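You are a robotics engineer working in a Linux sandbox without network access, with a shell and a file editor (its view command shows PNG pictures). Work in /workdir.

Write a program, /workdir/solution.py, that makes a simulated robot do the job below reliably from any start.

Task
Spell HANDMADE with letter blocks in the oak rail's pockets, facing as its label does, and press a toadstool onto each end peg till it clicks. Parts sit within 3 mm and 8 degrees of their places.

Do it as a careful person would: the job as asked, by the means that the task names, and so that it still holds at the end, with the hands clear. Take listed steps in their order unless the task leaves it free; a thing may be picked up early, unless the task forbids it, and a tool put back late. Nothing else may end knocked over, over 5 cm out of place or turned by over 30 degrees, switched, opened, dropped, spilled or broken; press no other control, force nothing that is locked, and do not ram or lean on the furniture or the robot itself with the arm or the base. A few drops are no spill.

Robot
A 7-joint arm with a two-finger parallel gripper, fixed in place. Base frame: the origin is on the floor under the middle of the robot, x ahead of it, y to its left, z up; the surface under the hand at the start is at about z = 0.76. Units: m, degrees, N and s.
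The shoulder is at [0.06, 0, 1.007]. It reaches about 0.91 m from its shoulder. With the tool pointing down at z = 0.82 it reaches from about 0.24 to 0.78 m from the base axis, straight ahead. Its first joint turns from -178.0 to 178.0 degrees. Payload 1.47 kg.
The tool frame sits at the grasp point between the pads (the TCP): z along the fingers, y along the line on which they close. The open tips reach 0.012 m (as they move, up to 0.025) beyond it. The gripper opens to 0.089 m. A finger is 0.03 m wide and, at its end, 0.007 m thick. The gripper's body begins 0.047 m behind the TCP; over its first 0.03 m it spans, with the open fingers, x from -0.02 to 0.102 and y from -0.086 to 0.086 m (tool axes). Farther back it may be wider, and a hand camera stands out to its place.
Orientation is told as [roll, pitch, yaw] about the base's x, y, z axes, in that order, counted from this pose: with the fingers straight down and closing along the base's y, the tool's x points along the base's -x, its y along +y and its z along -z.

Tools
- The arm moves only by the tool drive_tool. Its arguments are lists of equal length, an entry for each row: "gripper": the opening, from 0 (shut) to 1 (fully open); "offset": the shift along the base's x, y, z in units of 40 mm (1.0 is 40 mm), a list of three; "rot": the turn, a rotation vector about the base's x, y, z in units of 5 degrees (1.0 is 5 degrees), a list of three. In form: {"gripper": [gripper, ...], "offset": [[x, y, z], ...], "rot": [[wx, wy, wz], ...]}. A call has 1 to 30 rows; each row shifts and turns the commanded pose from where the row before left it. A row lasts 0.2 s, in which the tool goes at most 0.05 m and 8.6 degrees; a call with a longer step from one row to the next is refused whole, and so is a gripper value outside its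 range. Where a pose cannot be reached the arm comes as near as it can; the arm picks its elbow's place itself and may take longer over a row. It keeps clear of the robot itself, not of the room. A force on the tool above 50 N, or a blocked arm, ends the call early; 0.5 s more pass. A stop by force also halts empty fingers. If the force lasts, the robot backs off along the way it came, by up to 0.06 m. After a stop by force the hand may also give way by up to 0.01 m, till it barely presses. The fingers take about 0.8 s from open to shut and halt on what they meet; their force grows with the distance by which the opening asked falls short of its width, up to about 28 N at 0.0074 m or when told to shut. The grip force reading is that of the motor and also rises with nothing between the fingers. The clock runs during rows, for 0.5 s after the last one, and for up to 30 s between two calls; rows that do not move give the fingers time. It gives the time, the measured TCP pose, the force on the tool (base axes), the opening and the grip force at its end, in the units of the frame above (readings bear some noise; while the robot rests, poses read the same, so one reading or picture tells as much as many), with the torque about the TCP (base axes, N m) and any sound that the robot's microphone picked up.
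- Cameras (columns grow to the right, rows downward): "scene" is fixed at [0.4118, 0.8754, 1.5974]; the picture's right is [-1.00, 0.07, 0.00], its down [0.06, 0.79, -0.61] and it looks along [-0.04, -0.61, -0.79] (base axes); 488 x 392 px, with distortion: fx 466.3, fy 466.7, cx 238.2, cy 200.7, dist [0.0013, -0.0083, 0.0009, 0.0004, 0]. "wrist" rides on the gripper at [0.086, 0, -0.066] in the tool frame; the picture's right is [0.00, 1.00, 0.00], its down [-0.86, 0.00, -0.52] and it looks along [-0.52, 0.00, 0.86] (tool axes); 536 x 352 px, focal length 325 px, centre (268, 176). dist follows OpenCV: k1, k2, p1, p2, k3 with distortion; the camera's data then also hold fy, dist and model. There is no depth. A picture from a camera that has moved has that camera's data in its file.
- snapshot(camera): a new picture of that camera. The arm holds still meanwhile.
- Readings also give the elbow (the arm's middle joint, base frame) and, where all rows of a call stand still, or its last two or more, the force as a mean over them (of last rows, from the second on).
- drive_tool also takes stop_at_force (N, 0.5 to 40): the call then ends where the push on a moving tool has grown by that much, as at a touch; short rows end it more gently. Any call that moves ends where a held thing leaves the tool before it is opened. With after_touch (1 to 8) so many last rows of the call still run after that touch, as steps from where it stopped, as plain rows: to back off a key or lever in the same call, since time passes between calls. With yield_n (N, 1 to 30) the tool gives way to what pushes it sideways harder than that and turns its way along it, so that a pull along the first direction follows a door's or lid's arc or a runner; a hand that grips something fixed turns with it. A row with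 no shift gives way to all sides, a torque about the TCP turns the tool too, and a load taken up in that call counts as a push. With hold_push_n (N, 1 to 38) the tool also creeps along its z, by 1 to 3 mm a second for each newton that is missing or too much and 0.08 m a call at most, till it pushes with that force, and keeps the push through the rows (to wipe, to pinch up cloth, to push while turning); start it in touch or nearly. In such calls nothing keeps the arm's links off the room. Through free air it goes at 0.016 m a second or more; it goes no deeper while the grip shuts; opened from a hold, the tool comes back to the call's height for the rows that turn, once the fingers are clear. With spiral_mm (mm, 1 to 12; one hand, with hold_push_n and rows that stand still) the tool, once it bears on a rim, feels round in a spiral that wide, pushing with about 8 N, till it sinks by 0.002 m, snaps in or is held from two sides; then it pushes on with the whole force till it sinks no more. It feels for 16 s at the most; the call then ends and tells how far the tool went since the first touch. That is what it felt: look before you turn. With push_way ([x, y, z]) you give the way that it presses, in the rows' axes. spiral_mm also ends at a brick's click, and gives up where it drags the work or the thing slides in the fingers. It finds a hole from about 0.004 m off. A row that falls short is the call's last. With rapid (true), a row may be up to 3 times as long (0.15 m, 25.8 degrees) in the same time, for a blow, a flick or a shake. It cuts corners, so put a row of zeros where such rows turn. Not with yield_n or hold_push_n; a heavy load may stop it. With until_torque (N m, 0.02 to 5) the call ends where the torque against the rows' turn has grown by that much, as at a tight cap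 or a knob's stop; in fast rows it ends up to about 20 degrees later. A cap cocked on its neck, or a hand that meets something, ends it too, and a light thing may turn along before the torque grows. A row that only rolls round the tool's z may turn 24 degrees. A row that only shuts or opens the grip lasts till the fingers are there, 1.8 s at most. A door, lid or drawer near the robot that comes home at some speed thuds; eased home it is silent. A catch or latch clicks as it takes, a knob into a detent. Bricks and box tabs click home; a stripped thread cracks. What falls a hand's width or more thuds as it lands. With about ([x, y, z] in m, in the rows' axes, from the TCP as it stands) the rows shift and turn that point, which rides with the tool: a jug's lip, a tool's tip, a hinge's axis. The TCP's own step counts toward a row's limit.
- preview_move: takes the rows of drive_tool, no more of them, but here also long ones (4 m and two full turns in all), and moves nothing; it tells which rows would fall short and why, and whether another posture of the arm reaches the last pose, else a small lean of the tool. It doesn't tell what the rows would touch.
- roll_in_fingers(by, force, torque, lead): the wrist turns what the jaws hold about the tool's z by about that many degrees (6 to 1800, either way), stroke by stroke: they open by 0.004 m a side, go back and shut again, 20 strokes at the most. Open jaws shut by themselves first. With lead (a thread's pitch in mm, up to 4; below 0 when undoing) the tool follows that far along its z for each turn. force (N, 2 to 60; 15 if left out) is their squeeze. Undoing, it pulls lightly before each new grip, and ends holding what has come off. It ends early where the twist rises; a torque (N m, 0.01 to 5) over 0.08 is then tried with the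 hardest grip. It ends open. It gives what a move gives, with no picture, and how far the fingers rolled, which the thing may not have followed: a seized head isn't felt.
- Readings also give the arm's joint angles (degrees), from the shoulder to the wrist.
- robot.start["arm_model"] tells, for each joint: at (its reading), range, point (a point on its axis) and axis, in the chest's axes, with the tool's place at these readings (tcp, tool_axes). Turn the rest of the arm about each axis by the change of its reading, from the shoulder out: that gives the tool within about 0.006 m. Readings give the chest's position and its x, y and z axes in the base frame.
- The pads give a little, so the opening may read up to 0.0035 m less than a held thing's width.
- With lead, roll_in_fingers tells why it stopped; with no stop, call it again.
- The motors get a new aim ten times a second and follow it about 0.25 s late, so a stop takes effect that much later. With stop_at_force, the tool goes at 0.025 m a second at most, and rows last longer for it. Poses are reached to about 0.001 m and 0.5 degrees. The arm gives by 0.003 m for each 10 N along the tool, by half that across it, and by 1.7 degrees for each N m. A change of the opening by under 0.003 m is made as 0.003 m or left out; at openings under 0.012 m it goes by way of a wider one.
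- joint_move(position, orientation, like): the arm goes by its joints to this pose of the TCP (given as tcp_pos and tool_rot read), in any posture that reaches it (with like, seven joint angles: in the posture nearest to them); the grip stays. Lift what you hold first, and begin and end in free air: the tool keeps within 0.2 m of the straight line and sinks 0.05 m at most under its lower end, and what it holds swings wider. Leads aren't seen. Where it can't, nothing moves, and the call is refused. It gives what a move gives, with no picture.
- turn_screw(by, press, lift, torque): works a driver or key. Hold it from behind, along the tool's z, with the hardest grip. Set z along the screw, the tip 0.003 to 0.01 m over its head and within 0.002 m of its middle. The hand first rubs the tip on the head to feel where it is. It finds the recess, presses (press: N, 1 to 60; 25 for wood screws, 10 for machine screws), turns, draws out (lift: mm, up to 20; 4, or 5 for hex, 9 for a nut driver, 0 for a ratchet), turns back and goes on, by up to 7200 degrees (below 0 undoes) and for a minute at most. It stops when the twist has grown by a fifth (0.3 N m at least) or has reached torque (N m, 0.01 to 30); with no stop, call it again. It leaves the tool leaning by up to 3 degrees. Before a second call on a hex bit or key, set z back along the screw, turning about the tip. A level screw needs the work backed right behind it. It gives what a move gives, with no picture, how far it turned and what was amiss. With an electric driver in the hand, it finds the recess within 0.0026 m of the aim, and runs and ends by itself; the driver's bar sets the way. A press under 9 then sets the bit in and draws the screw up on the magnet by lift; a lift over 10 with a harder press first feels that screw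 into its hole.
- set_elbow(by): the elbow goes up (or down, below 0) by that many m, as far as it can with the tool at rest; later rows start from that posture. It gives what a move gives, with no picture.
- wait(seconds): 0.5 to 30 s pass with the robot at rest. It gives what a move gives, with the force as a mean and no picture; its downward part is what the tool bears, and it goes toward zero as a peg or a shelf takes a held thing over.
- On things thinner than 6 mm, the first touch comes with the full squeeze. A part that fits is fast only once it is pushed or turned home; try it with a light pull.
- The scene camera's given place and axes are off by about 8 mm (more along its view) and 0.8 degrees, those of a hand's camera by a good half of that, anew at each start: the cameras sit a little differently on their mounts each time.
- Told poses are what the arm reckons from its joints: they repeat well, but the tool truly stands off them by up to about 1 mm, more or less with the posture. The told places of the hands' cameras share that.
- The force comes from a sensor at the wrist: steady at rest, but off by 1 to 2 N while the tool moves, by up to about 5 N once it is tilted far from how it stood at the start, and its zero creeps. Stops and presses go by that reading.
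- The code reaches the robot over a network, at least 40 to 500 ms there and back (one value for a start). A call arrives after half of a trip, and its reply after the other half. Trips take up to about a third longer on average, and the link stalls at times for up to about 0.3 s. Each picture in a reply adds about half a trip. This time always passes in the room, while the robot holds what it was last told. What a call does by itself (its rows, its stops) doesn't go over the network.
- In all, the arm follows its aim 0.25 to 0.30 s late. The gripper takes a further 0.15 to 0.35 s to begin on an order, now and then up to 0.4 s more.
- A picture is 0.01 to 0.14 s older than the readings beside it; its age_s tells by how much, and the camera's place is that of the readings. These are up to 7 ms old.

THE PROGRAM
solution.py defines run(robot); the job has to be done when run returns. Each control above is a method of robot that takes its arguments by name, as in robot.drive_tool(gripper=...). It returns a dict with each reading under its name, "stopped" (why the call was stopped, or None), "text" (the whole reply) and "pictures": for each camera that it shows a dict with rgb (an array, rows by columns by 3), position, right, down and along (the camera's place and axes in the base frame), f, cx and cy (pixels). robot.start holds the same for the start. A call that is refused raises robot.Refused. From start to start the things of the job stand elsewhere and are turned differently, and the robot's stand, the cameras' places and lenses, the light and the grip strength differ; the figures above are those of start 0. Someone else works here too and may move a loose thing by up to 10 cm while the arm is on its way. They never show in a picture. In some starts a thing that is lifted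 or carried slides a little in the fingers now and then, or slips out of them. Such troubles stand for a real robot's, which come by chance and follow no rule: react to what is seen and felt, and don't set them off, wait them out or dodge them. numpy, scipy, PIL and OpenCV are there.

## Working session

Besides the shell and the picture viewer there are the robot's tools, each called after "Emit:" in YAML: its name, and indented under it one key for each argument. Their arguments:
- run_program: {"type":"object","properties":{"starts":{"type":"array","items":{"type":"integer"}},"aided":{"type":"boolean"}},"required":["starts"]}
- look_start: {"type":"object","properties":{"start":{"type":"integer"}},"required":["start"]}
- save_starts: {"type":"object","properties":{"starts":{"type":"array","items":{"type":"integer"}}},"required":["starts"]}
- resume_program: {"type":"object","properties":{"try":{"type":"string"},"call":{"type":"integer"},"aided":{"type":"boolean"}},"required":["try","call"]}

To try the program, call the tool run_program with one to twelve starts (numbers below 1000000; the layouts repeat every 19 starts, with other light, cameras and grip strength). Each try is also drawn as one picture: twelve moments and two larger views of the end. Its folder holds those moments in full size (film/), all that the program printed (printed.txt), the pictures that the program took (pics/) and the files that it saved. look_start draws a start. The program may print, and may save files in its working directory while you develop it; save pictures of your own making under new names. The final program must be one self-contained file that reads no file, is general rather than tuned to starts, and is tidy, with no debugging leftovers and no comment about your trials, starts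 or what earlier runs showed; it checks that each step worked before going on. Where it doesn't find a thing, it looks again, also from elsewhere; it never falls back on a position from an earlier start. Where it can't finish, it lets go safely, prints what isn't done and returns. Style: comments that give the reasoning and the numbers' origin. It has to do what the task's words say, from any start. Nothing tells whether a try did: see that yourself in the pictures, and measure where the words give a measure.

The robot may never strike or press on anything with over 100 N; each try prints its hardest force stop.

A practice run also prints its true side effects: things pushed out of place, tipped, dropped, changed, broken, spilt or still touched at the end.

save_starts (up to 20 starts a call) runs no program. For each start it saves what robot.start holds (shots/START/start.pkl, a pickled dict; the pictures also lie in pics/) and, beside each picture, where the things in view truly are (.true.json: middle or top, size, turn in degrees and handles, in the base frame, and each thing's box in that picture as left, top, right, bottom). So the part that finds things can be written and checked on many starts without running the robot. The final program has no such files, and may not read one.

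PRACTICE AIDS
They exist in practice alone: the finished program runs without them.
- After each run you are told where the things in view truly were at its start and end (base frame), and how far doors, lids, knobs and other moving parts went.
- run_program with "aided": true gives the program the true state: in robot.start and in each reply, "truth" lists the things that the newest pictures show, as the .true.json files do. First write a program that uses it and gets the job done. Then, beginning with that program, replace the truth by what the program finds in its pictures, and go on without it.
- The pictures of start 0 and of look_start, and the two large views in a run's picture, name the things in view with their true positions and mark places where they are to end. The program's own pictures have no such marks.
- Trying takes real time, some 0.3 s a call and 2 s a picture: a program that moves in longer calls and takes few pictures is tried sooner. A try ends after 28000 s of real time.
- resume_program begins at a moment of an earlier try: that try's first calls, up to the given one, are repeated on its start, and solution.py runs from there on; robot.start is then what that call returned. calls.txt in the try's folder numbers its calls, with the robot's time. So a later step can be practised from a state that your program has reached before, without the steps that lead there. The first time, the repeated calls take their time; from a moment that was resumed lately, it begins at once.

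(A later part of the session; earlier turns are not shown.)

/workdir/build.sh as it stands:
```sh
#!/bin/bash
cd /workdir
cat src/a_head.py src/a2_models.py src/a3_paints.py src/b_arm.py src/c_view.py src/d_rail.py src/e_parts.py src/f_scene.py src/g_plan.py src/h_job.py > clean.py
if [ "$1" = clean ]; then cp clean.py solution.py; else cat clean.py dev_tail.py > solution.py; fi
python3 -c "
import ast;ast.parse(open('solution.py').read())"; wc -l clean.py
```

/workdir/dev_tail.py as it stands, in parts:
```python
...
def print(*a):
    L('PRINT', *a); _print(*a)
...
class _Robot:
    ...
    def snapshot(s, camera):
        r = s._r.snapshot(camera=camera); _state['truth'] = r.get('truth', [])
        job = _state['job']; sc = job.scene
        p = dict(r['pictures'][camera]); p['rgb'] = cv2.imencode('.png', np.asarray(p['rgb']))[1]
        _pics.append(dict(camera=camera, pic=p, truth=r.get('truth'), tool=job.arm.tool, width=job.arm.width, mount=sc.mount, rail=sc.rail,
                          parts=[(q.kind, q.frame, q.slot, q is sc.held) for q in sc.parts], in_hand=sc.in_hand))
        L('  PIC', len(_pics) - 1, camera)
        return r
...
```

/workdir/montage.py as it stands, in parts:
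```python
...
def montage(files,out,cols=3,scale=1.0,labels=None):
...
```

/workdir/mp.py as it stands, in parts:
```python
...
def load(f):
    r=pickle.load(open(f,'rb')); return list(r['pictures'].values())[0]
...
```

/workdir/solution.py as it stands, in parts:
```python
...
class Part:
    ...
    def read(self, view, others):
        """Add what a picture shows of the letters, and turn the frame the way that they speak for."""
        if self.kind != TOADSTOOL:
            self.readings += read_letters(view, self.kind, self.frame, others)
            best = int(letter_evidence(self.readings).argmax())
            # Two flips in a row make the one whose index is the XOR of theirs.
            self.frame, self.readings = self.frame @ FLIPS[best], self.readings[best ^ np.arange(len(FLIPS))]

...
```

View /workdir/runs/032_start1007/film.png

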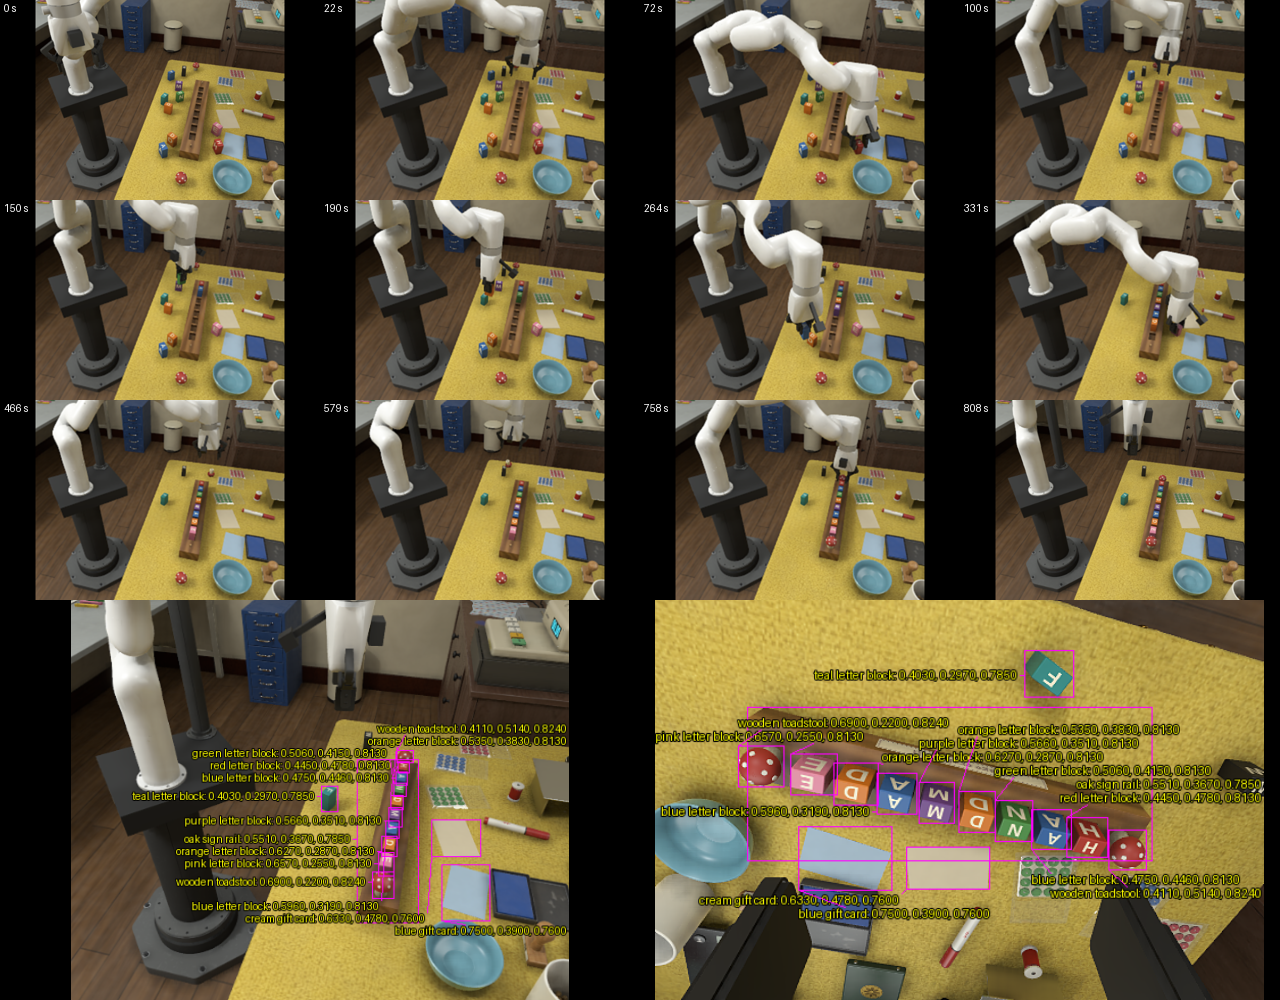

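```bash
cd /workdir; ls runs/032_start1007 runs/032_start1007/pics | head -20; cat runs/032_start1007/printed.txt; sed -n 170,370p runs/032_start1007/calls.txt | cut -c1-200
```

```text
runs/032_start1007:
calls.txt
film
film.png
pics
printed.txt
solution.py

runs/032_start1007/pics:
000_scene.json
000_scene.png
000_wrist.json
000_wrist.png
002_scene.json
002_scene.png
005_wrist.json
005_wrist.png
007_wrist.json
007_wrist.png
010_wrist.json
toadstool: things aren't as they were last seen
toadstool: the fingers didn't close on it as they should
toadstool: it slipped out of the fingers
toadstool: the fingers didn't close on it as they should
toadstool: the fingers didn't close on it as they should
HANDMADE is spelt and both toadstools have clicked home.
170 378.8 s drive_tool
171 379.1 s snapshot
172 383.4 s drive_tool
173 383.7 s snapshot
174 386.8 s drive_tool
175 387.1 s snapshot
176 390.5 s drive_tool
177 390.8 s snapshot
178 398.6 s drive_tool
179 400.1 s drive_tool
180 400.4 s snapshot
181 404.7 s preview_move
182 405.0 s preview_move
183 405.8 s preview_move
184 406.1 s preview_move
185 413.0 s drive_tool
186 414.7 s drive_tool
187 415.0 s snapshot
188 419.9 s drive_tool
189 422.1 s drive_tool
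190 422.4 s snapshot
191 424.1 s drive_tool
192 425.6 s drive_tool
193 425.9 s snapshot
194 429.5 s preview_move
195 429.8 s preview_move
196 430.6 s preview_move
197 430.9 s preview_move
198 433.0 s drive_tool
199 433.3 s snapshot
200 438.4 s drive_tool
201 439.7 s drive_tool
202 440.0 s snapshot
203 442.6 s drive_tool
204 445.9 s drive_tool
205 448.6 s drive_tool
206 448.9 s snapshot
207 452.3 s drive_tool
208 452.7 s snapshot
209 460.1 s drive_tool
210 461.6 s drive_tool
211 461.9 s snapshot
212 466.1 s preview_move
213 466.4 s preview_move
214 467.3 s preview_move
215 467.6 s preview_move
216 474.6 s drive_tool
217 476.8 s drive_tool
218 477.1 s snapshot
219 481.8 s drive_tool
220 484.0 s drive_tool
221 484.4 s snapshot
222 486.0 s drive_tool
223 487.5 s drive_tool
224 487.8 s snapshot
225 492.1 s drive_tool
226 492.4 s snapshot
227 495.9 s drive_tool
228 496.2 s snapshot
229 503.7 s drive_tool
230 505.2 s drive_tool
231 505.5 s snapshot
232 507.6 s preview_move
233 509.7 s preview_move
234 510.0 s preview_move
235 510.7 s preview_move
236 511.0 s preview_move
237 516.7 s drive_tool
238 517.0 s snapshot
239 521.4 s drive_tool
240 523.1 s drive_tool
241 523.4 s snapshot
242 526.1 s drive_tool
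243 528.8 s drive_tool
244 529.1 s snapshot
245 534.9 s drive_tool
246 535.2 s snapshot
247 537.5 s drive_tool
248 539.0 s drive_tool
249 541.0 s drive_tool
250 541.4 s snapshot
251 544.6 s preview_move
252 544.9 s preview_move
253 545.8 s preview_move
254 546.1 s preview_move
255 549.6 s drive_tool
256 549.9 s snapshot
257 554.5 s drive_tool
258 556.3 s drive_tool
259 556.6 s snapshot
260 558.5 s drive_tool
261 560.0 s drive_tool
262 560.3 s snapshot
263 566.1 s drive_tool
264 566.5 s snapshot
265 569.9 s drive_tool
266 570.2 s snapshot
267 577.5 s drive_tool
268 579.0 s drive_tool
269 579.3 s snapshot
270 580.8 s preview_move
271 581.2 s preview_move
272 582.0 s preview_move
273 582.3 s preview_move
274 587.0 s drive_tool
275 587.3 s snapshot
276 591.6 s drive_tool
277 593.9 s drive_tool
278 594.2 s snapshot
279 597.2 s drive_tool
280 601.4 s drive_tool
281 601.8 s snapshot
282 608.7 s drive_tool
283 609.0 s snapshot
284 611.6 s drive_tool
285 613.1 s drive_tool
286 615.2 s drive_tool
287 615.5 s snapshot
288 622.0 s drive_tool
289 622.4 s snapshot
290 626.8 s drive_tool
291 629.0 s drive_tool
292 629.4 s snapshot
293 632.4 s drive_tool
294 635.5 s drive_tool
295 635.8 s snapshot
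296 640.1 s drive_tool
297 640.5 s snapshot
298 642.7 s drive_tool
299 646.0 s drive_tool
300 647.7 s drive_tool
301 649.4 s drive_tool
302 651.0 s drive_tool
303 652.7 s drive_tool
304 654.4 s drive_tool
305 656.0 s drive_tool
306 657.7 s drive_tool
307 659.2 s drive_tool
308 661.2 s drive_tool
309 661.6 s snapshot
310 665.6 s drive_tool
311 665.9 s snapshot
312 669.1 s drive_tool
313 669.4 s snapshot
314 677.9 s drive_tool
315 681.4 s drive_tool
316 681.7 s snapshot
317 684.2 s preview_move
318 684.5 s preview_move
319 691.4 s drive_tool
320 692.7 s drive_tool
321 693.0 s snapshot
322 697.7 s drive_tool
323 699.9 s drive_tool
324 700.2 s snapshot
325 703.1 s drive_tool
326 708.5 s drive_tool
327 708.8 s snapshot
328 715.3 s drive_tool
329 715.6 s snapshot
330 718.4 s drive_tool
331 720.0 s drive_tool
332 722.1 s drive_tool
333 722.4 s snapshot
334 729.2 s drive_tool
335 729.5 s snapshot
336 734.1 s drive_tool
337 735.5 s drive_tool
338 735.9 s snapshot
339 738.8 s drive_tool
340 743.6 s drive_tool
341 743.9 s snapshot
342 748.6 s drive_tool
343 748.9 s snapshot
344 751.4 s drive_tool
345 754.2 s drive_tool
346 755.9 s drive_tool
347 757.5 s drive_tool
348 759.2 s drive_tool
349 760.9 s drive_tool
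350 762.6 s drive_tool
351 764.2 s drive_tool
352 766.0 s drive_tool
353 767.4 s drive_tool
354 769.5 s drive_tool
355 769.9 s snapshot
356 777.1 s drive_tool
357 778.8 s drive_tool
358 779.1 s snapshot
359 782.4 s drive_tool
360 782.7 s snapshot
361 791.2 s drive_tool
362 794.7 s drive_tool
363 795.0 s snapshot
364 797.7 s drive_tool
365 804.7 s drive_tool
366 808.2 s drive_tool
```

```bash
cd /workdir && cat montage.py; python3 - <<'E'
import glob,cv2
from montage import montage
fs=[f for f in sorted(glob.glob('runs/032_start1007/pics/*wrist.png')) if 172<=int(f.split('/')[-1][:3])<=284]
print(len(fs))
montage([cv2.imread(f) for f in fs[:16]],'v/a.png',4,0.75,[f.split('/')[-1][:3] for f in fs[:16]])
montage([cv2.imread(f) for f in fs[16:32]],'v/b.png',4,0.75,[f.split('/')[-1][:3] for f in fs[16:32]])
E
```

```text
import sys,cv2,numpy as np
def montage(files,out,cols=3,scale=1.0,labels=None):
    ims=[]
    for i,f in enumerate(files):
        im=cv2.imread(f) if isinstance(f,str) else f
        im=cv2.resize(im,None,fx=scale,fy=scale,interpolation=cv2.INTER_CUBIC if scale>1 else cv2.INTER_AREA)
        if labels: cv2.putText(im,str(labels[i]),(5,18),cv2.FONT_HERSHEY_SIMPLEX,0.6,(0,255,255),2)
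        ims.append(im)
    h=max(i.shape[0] for i in ims);w=max(i.shape[1] for i in ims)
    rows=(len(ims)+cols-1)//cols
    M=np.zeros((rows*h,cols*w,3),np.uint8)
    for k,im in enumerate(ims):
        M[k//cols*h:k//cols*h+im.shape[0],k%cols*w:k%cols*w+im.shape[1]]=im
    cv2.imwrite(out,M)
if __name__=='__main__':
    montage(sys.argv[4:],sys.argv[1],int(sys.argv[2]),float(sys.argv[3]),[f.split('/')[-1][:-4] for f in sys.argv[4:]])
29
```

View /workdir/v/a.png

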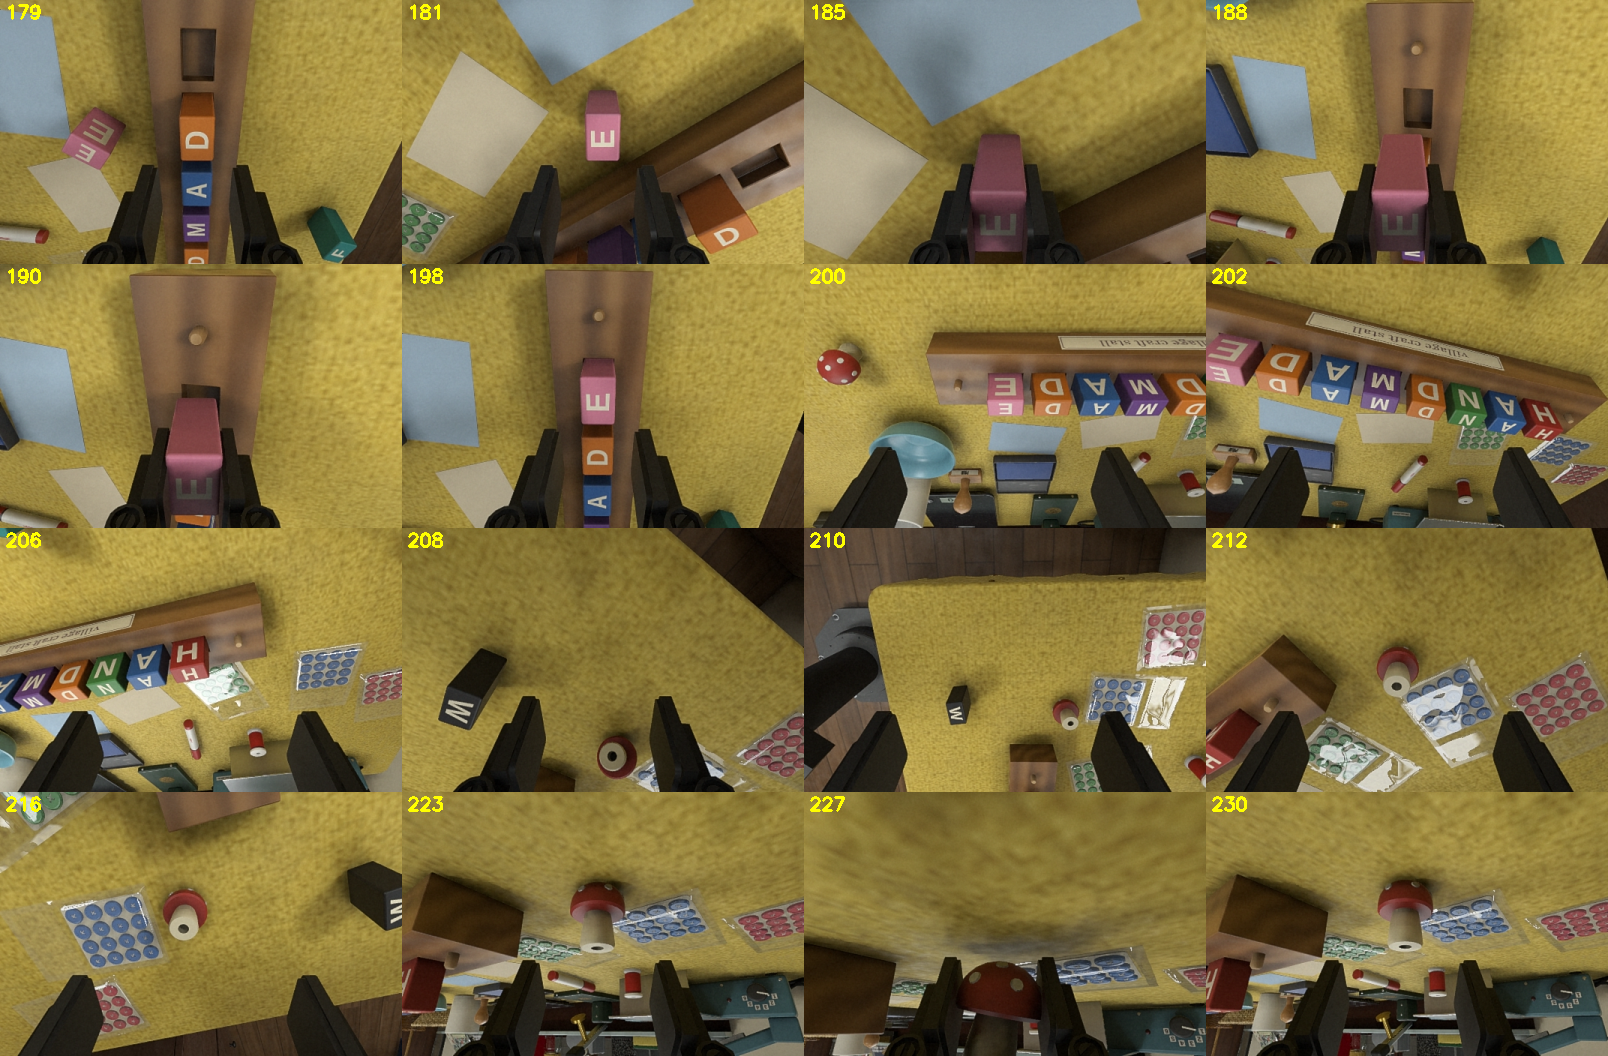

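View /workdir/v/b.png

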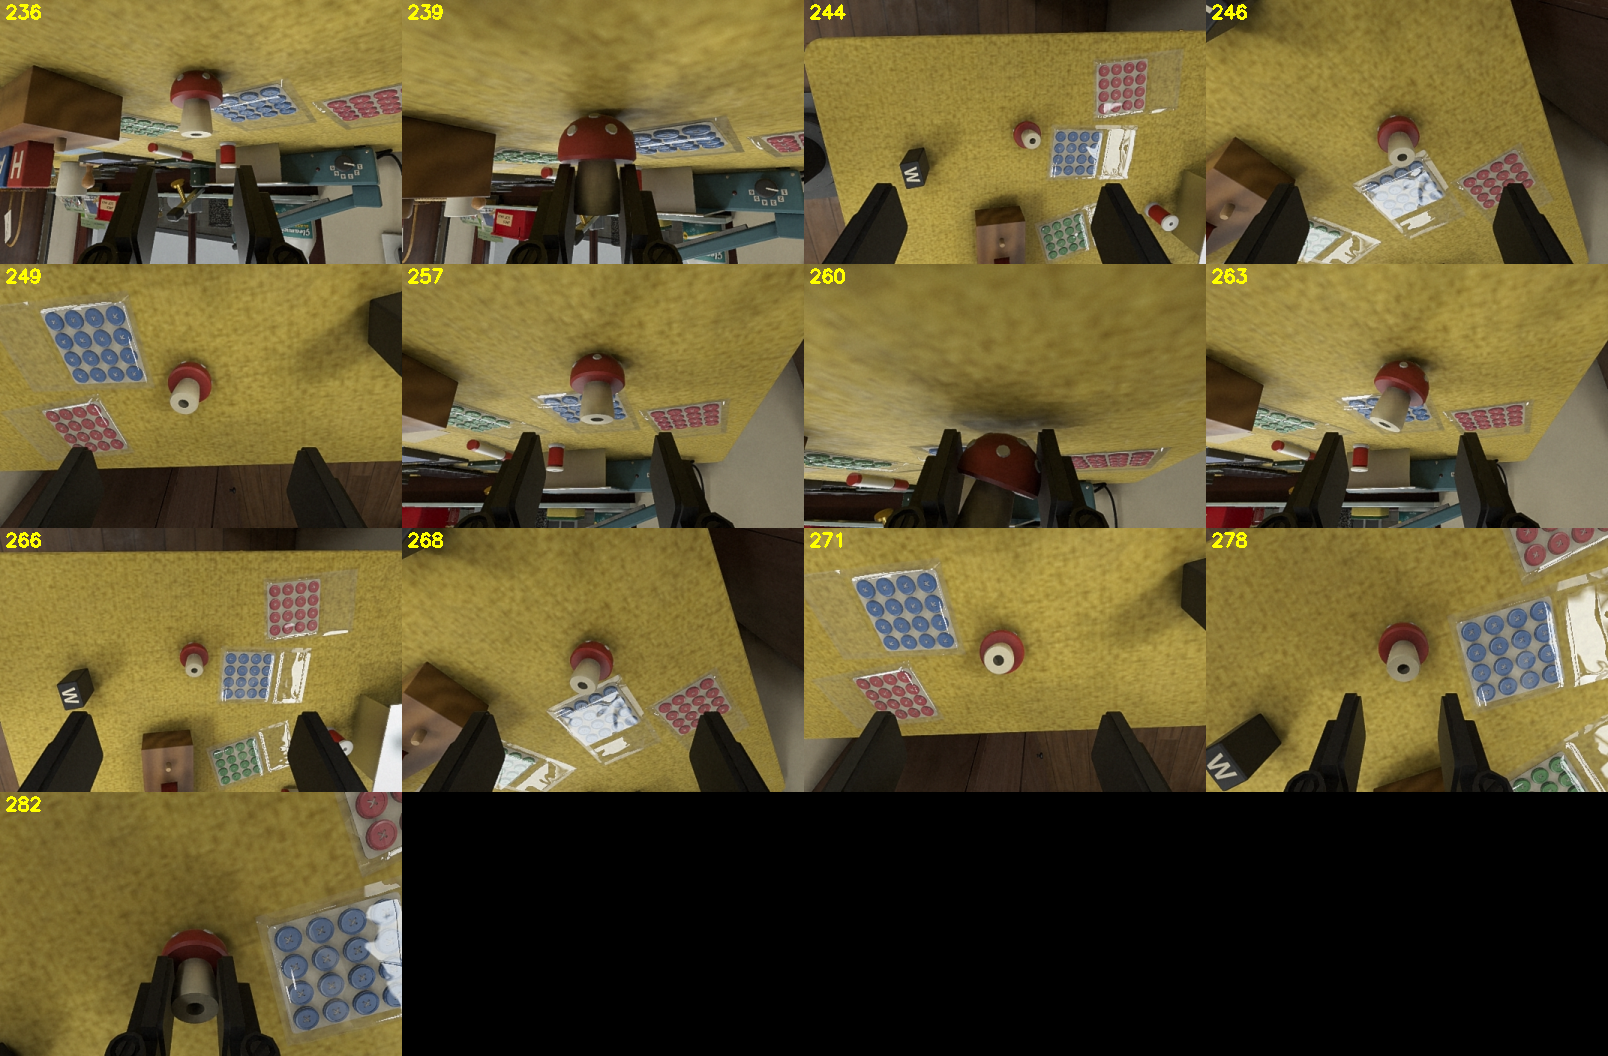

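```bash
cd /workdir && cp solution.py final_032.py && ./build.sh && cat lg.py show.py; python3 - <<'E'
import json
print(open('runs/032_start1007/pics/227_wrist.json').read()[:900])
E
```

```text
2050 clean.py
"""lg.py run from-pattern nlines [nth] : log excerpt without the go lines (unless G)"""
import sys,re
L=open('/workdir/runs/%s/log.txt'%sys.argv[1]).read().split('\n')
idx=[i for i,l in enumerate(L) if re.search(sys.argv[2],l)]
i=idx[int(sys.argv[4]) if len(sys.argv)>4 else 0]
out=[l[:190] for l in L[i:] if 'G' in sys.argv[5:] or not l.startswith('    go ')]
print('\n'.join(out[:int(sys.argv[3])]))
"""show.py run cols zoom n n n ...: pictures with the parts as believed AFTER the picture"""
from lib import *
from montage import montage
P=load_pics(sys.argv[1]);ims=[];z=float(sys.argv[3]);ns=[int(a) for a in sys.argv[4:]]
for n in ns:
    v=view_of(P[n]);Q=P[min(n+1,len(P)-1)];E=[]
    if Q['rail'] is not None and P[n]['camera']=='wrist':
        parts=[(k,(P[n]['tool']@Q['in_hand'] if any(h2 and k2==k for k2,_,_,h2 in P[n]['parts']) and (h or norm(f[:3,3]-(P[n]['tool']@Q['in_hand'])[:3,3])<.03) else f)) for k,f,s,h in Q['parts'] if not h or any(h2 for _,_,_,h2 in P[n]['parts'])]
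        sol=[solids(k,f) for k,f in parts]
        E=[rail_edges(v,Q['rail'],2,sum(sol,[]))]
        for i,(k,f) in enumerate(parts): E+=part_edges(v,k,f,2,sum(sol[:i]+sol[i+1:],[rail_box(Q['rail'])]))
    ims.append(overlay(v,E,z=z))
montage(ims,'v/a.png',int(sys.argv[2]),1.0,ns)
{"position": [0.264, 0.604, 0.7984], "right": [-0.1239, 0.9923, -0.004], "down": [0.3997, 0.0536, 0.9151], "along": [0.9083, 0.1117, -0.4032], "f": 325.1, "cx": 268.0, "cy": 176.0, "age_s": 0.045}
```

Emit:
run_program:
  starts: [1007]
  aided: true

```text
start 1007: the program ran to its end; ended at 681 s after 310 calls; force stops 0; side effects: none; picture: runs/033_start1007/film.png
truly, at the start (base frame, m): oak sign rail middle [0.551, 0.368, 0.785], turned -47.0 degrees; red letter block middle [0.736, 0.315, 0.785], turned -21.0 degrees; blue letter block middle [0.255, 0.438, 0.785], turned -85.0 degrees; green letter block middle [0.425, 0.37, 0.785], turned 87.0 degrees; orange letter block middle [0.62, 0.19, 0.785], turned 12.0 degrees; purple letter block middle [0.353, 0.416, 0.785], turned 47.0 degrees; blue letter block middle [0.644, 0.134, 0.785], turned -9.0 degrees; orange letter block middle [0.466, 0.276, 0.785], turned -148.0 degrees; pink letter block middle [0.67, 0.372, 0.785], turned 8.0 degrees; wooden toadstool middle [0.248, 0.615, 0.783], turned -46.0 degrees; wooden toadstool middle [0.767, 0.122, 0.783], turned 44.0 degrees
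truly, at the end (base frame, m): oak sign rail middle [0.549, 0.365, 0.785], turned -47.0 degrees; red letter block middle [0.444, 0.478, 0.813], turned -47.0 degrees; blue letter block middle [0.474, 0.445, 0.813], turned -46.0 degrees; green letter block middle [0.504, 0.413, 0.813], turned -46.0 degrees; orange letter block middle [0.625, 0.285, 0.813], turned -46.0 degrees; purple letter block middle [0.565, 0.349, 0.813], turned -47.0 degrees; blue letter block middle [0.595, 0.317, 0.813], turned -46.0 degrees; orange letter block middle [0.534, 0.382, 0.813], turned -47.0 degrees; pink letter block middle [0.654, 0.253, 0.813], turned -46.0 degrees; wooden toadstool middle [0.411, 0.514, 0.824], turned -74.0 degrees; wooden toadstool middle [0.688, 0.217, 0.824], turned -45.0 degrees; teal letter block middle [0.403, 0.297, 0.785], turned -65.0 degrees; cream gift card middle [0.633, 0.478, 0.76], turned -31.0 degrees; blue gift card middle [0.749, 0.389, 0.76], turned -54.0 degrees
N: it slipped out of the fingers
N: it slipped out of the fingers
M: it slipped out of the fingers
E: it didn't go into its pocket
HANDMADE is spelt and both toadstools have clicked home.
```

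```bash
cd /workdir && ls runs/032_start1007/film; python3 - <<'E'
import glob,cv2,json,numpy as np
from montage import montage
ims=[];labs=[]
for f in sorted(glob.glob('runs/032_start1007/pics/*wrist.png')):
    j=json.load(open(f[:-4]+'.json')); R=np.array([j[k] for k in('right','down','along')])
    p=R@(np.array([0.285,0.615,0.783])-j['position'])
    if p[2]<.05: continue
    u=j['f']*p[:2]/p[2]+[j['cx'],j['cy']]
    n=int(f.split('/')[-1][:3])
    if 0<u[0]<536 and 0<u[1]<352 and n<=208:
        im=cv2.imread(f); z=1.6*p[2]/0.25
        M=np.array([[z,0,160-z*u[0]],[0,z,130-z*u[1]]]); ims.append(cv2.warpAffine(im,M,(320,260))); labs.append(n)
print(labs)
montage(ims[-15:],'v/a.png',5,1.0,labs[-15:])
E
cat > solution.py <<'E'
def run(robot):
    s = robot.start
    print(s["text"][:700])
    print([(t["centre"], t.get("tilt")) for t in s.get("truth", []) if "toad" in t["name"]])
E
```

```text
00_0s.png
01_22s.png
02_72s.png
03_100s.png
04_150s.png
05_190s.png
06_264s.png
07_331s.png
08_466s.png
09_579s.png
10_758s.png
11_808s.png
[17, 28, 33, 60, 68, 89, 208]
```

View /workdir/v/a.png

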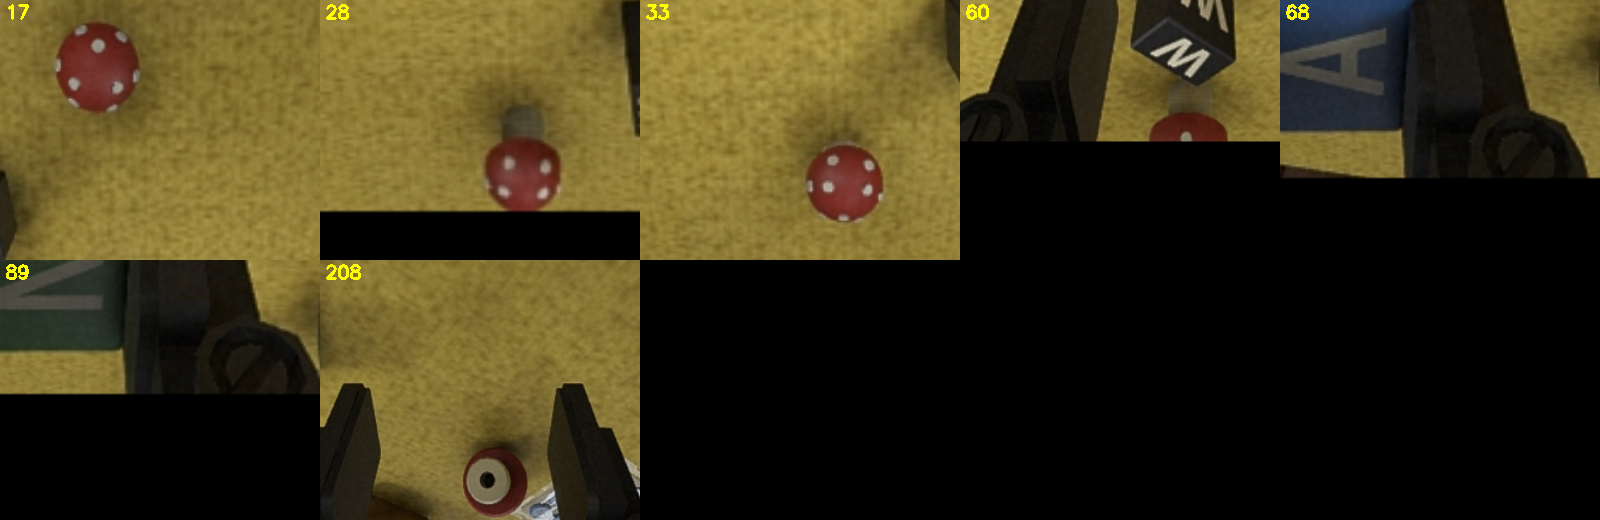

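```bash
cd /workdir && python3 - <<'E'
import glob,cv2
from montage import montage
fs=sorted(glob.glob('runs/032_start1007/film/*.png'))
print(cv2.imread(fs[0]).shape)
montage([cv2.imread(f)[80:200,220:380] for f in fs[:10]],'v/a.png',5,2.0,[f.split('_')[-1][:-4] for f in fs[:10]])
E
sed -n 40,62p runs/032_start1007/calls.txt | tr '\n' ';'
```

```text
(400, 640, 3)
40 90.1 s drive_tool;41 93.9 s drive_tool;42 96.4 s drive_tool;43 97.8 s drive_tool;44 99.9 s drive_tool;45 100.2 s snapshot;46 103.1 s drive_tool;47 103.4 s snapshot;48 107.9 s drive_tool;49 109.6 s drive_tool;50 109.9 s snapshot;51 112.6 s drive_tool;52 115.3 s drive_tool;53 115.6 s snapshot;54 120.1 s drive_tool;55 120.5 s snapshot;56 122.9 s drive_tool;57 125.6 s drive_tool;58 129.2 s drive_tool;59 131.9 s drive_tool;60 133.4 s drive_tool;61 135.5 s drive_tool;62 135.8 s snapshot;
```

View /workdir/v/a.png

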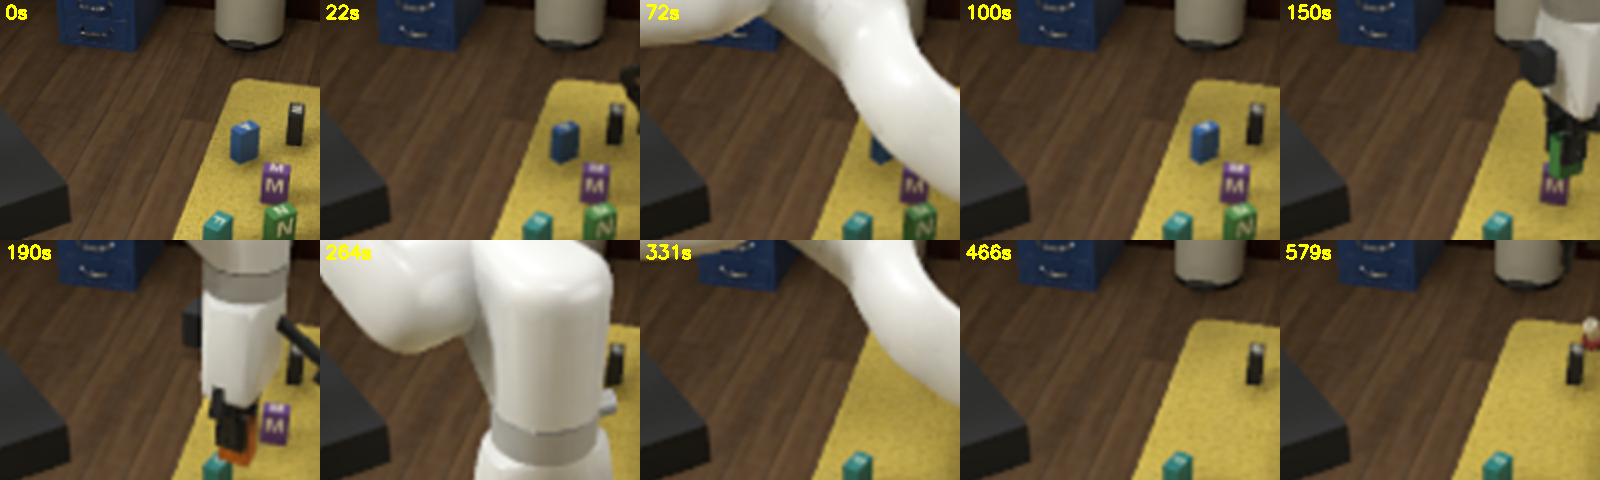

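```bash
cd /workdir && python3 - <<'E'
import glob,cv2
from montage import montage
fs=sorted(glob.glob('runs/032_start1007/film/*.png'))
montage([cv2.imread(f)[90:190,340:460] for f in fs[:10]],'v/a.png',5,2.5,[f.split('_')[-1][:-4] for f in fs[:10]])
E
```

```text
(no output)
```

View /workdir/v/a.png

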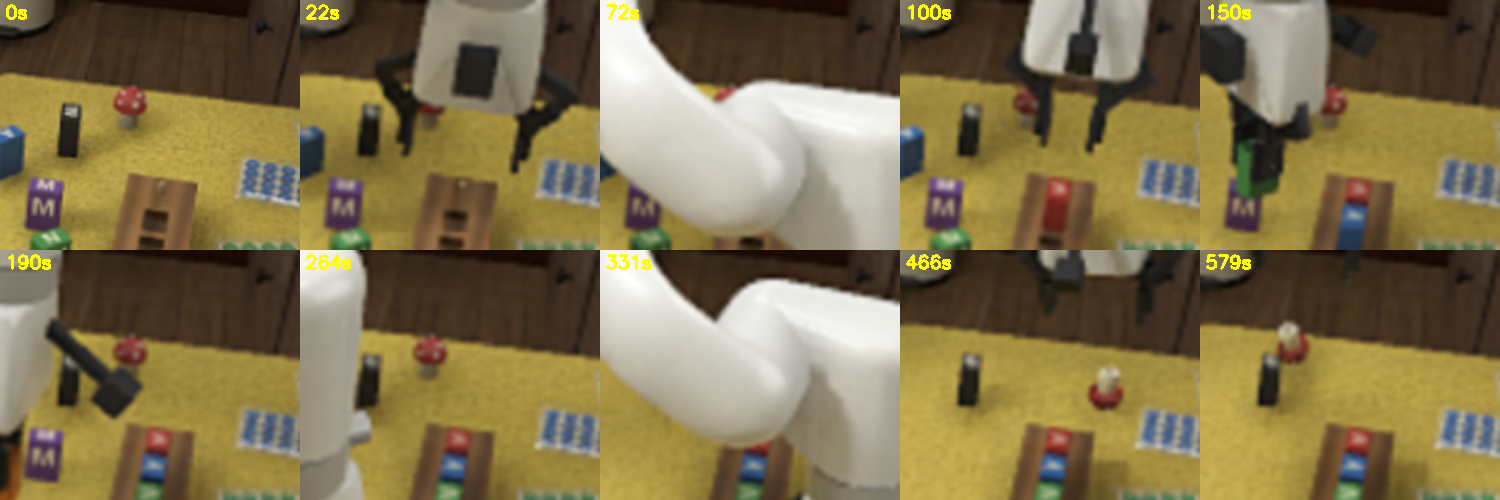

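Emit:
resume_program:
  try: "032_start1007"
  call: 171
  aided: true

```text
start 1007: the program ran to its end; ended at 379 s after 0 calls; force stops 0; side effects: none; picture: runs/034_start1007/film.png
truly, at the start (base frame, m): oak sign rail middle [0.551, 0.368, 0.785], turned -47.0 degrees; red letter block middle [0.736, 0.315, 0.785], turned -21.0 degrees; blue letter block middle [0.255, 0.438, 0.785], turned -85.0 degrees; green letter block middle [0.425, 0.37, 0.785], turned 87.0 degrees; orange letter block middle [0.62, 0.19, 0.785], turned 12.0 degrees; purple letter block middle [0.353, 0.416, 0.785], turned 47.0 degrees; blue letter block middle [0.644, 0.134, 0.785], turned -9.0 degrees; orange letter block middle [0.466, 0.276, 0.785], turned -148.0 degrees; pink letter block middle [0.67, 0.372, 0.785], turned 8.0 degrees; wooden toadstool middle [0.248, 0.615, 0.783], turned -46.0 degrees; wooden toadstool middle [0.767, 0.122, 0.783], turned 44.0 degrees
truly, at the end (base frame, m): oak sign rail middle [0.551, 0.367, 0.785], turned -47.0 degrees; red letter block middle [0.445, 0.478, 0.813], turned -46.0 degrees; blue letter block middle [0.475, 0.446, 0.813], turned -46.0 degrees; green letter block middle [0.505, 0.414, 0.813], turned -46.0 degrees; orange letter block middle [0.626, 0.286, 0.813], turned -46.0 degrees; purple letter block middle [0.566, 0.351, 0.813], turned -46.0 degrees; blue letter block middle [0.596, 0.318, 0.813], turned -46.0 degrees; orange letter block middle [0.535, 0.383, 0.813], turned -46.0 degrees; pink letter block middle [0.656, 0.254, 0.813], turned -46.0 degrees; wooden toadstool middle [0.248, 0.615, 0.783], turned -46.0 degrees; wooden toadstool middle [0.767, 0.122, 0.783],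 turned 44.0 degrees; black letter block middle [0.254, 0.523, 0.785], turned -39.0 degrees; teal letter block middle [0.403, 0.297, 0.785], turned -65.0 degrees; bag of carded green buttons middle [0.535, 0.585, 0.765], turned -31.0 degrees; bag of carded blue buttons middle [0.445, 0.693, 0.765], turned -50.0 degrees; cream gift card middle [0.633, 0.478, 0.76], turned -31.0 degrees
taken
[([0.248, 0.615, 0.783], 0), ([0.767, 0.122, 0.783], 0)]
```

```bash
cd /workdir && cat > solution.py <<'E'
def run(robot):
    s = robot.start
    print({k: s[k] for k in ("time", "tcp_pos", "tool_rot", "wrist_force", "gripper_width", "stopped") if k in s}, s["text"][-300:])
    r = robot.snapshot(camera="scene")
    print([(t["centre"], t.get("tilt")) for t in r.get("truth", []) if "toad" in t["name"]])
E
```

```text
(no output)
```

Emit:
resume_program:
  try: "032_start1007"
  call: 172
  aided: true

```text
start 1007: the program ran to its end; ended at 384 s after 1 calls; force stops 0; side effects: none; picture: runs/035_start1007/film.png
truly, at the start (base frame, m): oak sign rail middle [0.551, 0.368, 0.785], turned -47.0 degrees; red letter block middle [0.736, 0.315, 0.785], turned -21.0 degrees; blue letter block middle [0.255, 0.438, 0.785], turned -85.0 degrees; green letter block middle [0.425, 0.37, 0.785], turned 87.0 degrees; orange letter block middle [0.62, 0.19, 0.785], turned 12.0 degrees; purple letter block middle [0.353, 0.416, 0.785], turned 47.0 degrees; blue letter block middle [0.644, 0.134, 0.785], turned -9.0 degrees; orange letter block middle [0.466, 0.276, 0.785], turned -148.0 degrees; pink letter block middle [0.67, 0.372, 0.785], turned 8.0 degrees; wooden toadstool middle [0.248, 0.615, 0.783], turned -46.0 degrees; wooden toadstool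 middle [0.767, 0.122, 0.783], turned 44.0 degrees
truly, at the end (base frame, m): oak sign rail middle [0.551, 0.367, 0.785], turned -47.0 degrees; red letter block middle [0.445, 0.478, 0.813], turned -46.0 degrees; blue letter block middle [0.475, 0.446, 0.813], turned -46.0 degrees; green letter block middle [0.505, 0.414, 0.813], turned -46.0 degrees; orange letter block middle [0.626, 0.286, 0.813], turned -46.0 degrees; purple letter block middle [0.566, 0.351, 0.813], turned -46.0 degrees; blue letter block middle [0.596, 0.318, 0.813], turned -46.0 degrees; orange letter block middle [0.535, 0.383, 0.813], turned -46.0 degrees; pink letter block middle [0.656, 0.254, 0.813], turned -46.0 degrees; wooden toadstool middle [0.364, 0.616, 0.783], turned -111.0 degrees; wooden toadstool middle [0.767, 0.122, 0.783], turned 44.0 degrees; black letter block middle [0.254, 0.523, 0.785], turned -39.0 degrees; bag of carded blue buttons middle [0.445, 0.693, 0.765], turned -50.0 degrees; bag of carded red buttons middle [0.42, 0.81, 0.765], turned -41.0 degrees; bag of carded green buttons middle [0.535, 0.585, 0.765], turned -31.0 degrees; teal letter block middle [0.403, 0.297, 0.785], turned -65.0 degrees
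{'time': 383.4, 'tcp_pos': [0.2472, 0.617, 0.8617], 'tool_rot': [0.1, -0.1, -10.3], 'wrist_force': [-0.5, -0.1, 0.1], 'gripper_width': 0.0536, 'stopped': None} -0.01]
gripper_width: 0.0536
gripper_force: 0.1
joint angles: [64.9, 40.6, 11.8, 77.3, -8.7, 62.9, -91.9]
elbow: [0.1478, 0.2131, 1.196]
joints allow a turn about the tool's z of: [290.0, -90.0]
chest position: [-0.0002, 0.0001, 1.0069]
chest axes: [[1.0, 0.0, 0.0], [0.0, 1.0, 0.0], [0.0, 0.0, 1.0]]
[([0.361, 0.614, 0.783], 134), ([0.767, 0.122, 0.783], 0)]
```

Emit:
resume_program:
  try: "032_start1007"
  call: 201
  aided: true

```text
start 1007: the program ran to its end; ended at 440 s after 1 calls; force stops 1, the hardest at 50 N; side effects: sign toadstool1 is still touched; picture: runs/036_start1007/film.png
truly, at the start (base frame, m): oak sign rail middle [0.551, 0.368, 0.785], turned -47.0 degrees; red letter block middle [0.736, 0.315, 0.785], turned -21.0 degrees; blue letter block middle [0.255, 0.438, 0.785], turned -85.0 degrees; green letter block middle [0.425, 0.37, 0.785], turned 87.0 degrees; orange letter block middle [0.62, 0.19, 0.785], turned 12.0 degrees; purple letter block middle [0.353, 0.416, 0.785], turned 47.0 degrees; blue letter block middle [0.644, 0.134, 0.785], turned -9.0 degrees; orange letter block middle [0.466, 0.276, 0.785], turned -148.0 degrees; pink letter block middle [0.67, 0.372, 0.785], turned 8.0 degrees; wooden toadstool middle [0.248, 0.615, 0.783], turned -46.0 degrees; wooden toadstool middle [0.767, 0.122, 0.783], turned 44.0 degrees
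truly, at the end (base frame, m): oak sign rail middle [0.551, 0.367, 0.785], turned -47.0 degrees; red letter block middle [0.445, 0.478, 0.813], turned -46.0 degrees; blue letter block middle [0.475, 0.446, 0.813], turned -46.0 degrees; green letter block middle [0.505, 0.414, 0.813], turned -46.0 degrees; orange letter block middle [0.626, 0.286, 0.813], turned -46.0 degrees; purple letter block middle [0.566, 0.351, 0.813], turned -46.0 degrees; blue letter block middle [0.596, 0.318, 0.813], turned -46.0 degrees; orange letter block middle [0.535, 0.383, 0.813], turned -46.0 degrees; pink letter block middle [0.656, 0.254, 0.813], turned -46.0 degrees; wooden toadstool middle [0.373, 0.619, 0.783], turned -113.0 degrees; wooden toadstool middle [0.767, 0.122, 0.783], turned 44.0 degrees; bag of carded blue buttons middle [0.445, 0.693, 0.765], turned -50.0 degrees; black letter block middle [0.254, 0.523, 0.785], turned -39.0 degrees; bag of carded green buttons middle [0.535, 0.585, 0.765], turned -31.0 degrees; bag of carded red buttons middle [0.42, 0.81, 0.765], turned -41.0 degrees; thread spool middle [0.611, 0.697, 0.781], turned -45.0 degrees
{'time': 439.7, 'tcp_pos': [0.3629, 0.6183, 0.8118], 'tool_rot': [0.5, -44.6, 6.7], 'wrist_force': [-1.5, 0.8, 3.0], 'gripper_width': 0.0224, 'stopped': 'stopped in row 1: the force on the tool passed its limit at 50 N (the readings are from after the stop); the commanded pose is now the measured one'} , -110.0]
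chest position: [-0.0002, 0.0001, 1.0069]
chest axes: [[1.0, 0.0, 0.0], [0.0, 1.0, 0.0], [0.0, 0.0, 1.0]]
stops so far: 1, the hardest at 50 N
stopped in row 1: the force on the tool passed its limit at 50 N (the readings are from after the stop); the commanded pose is now the measured one
[([0.373, 0.619, 0.783], 179), ([0.767, 0.122, 0.783], 0)]
```

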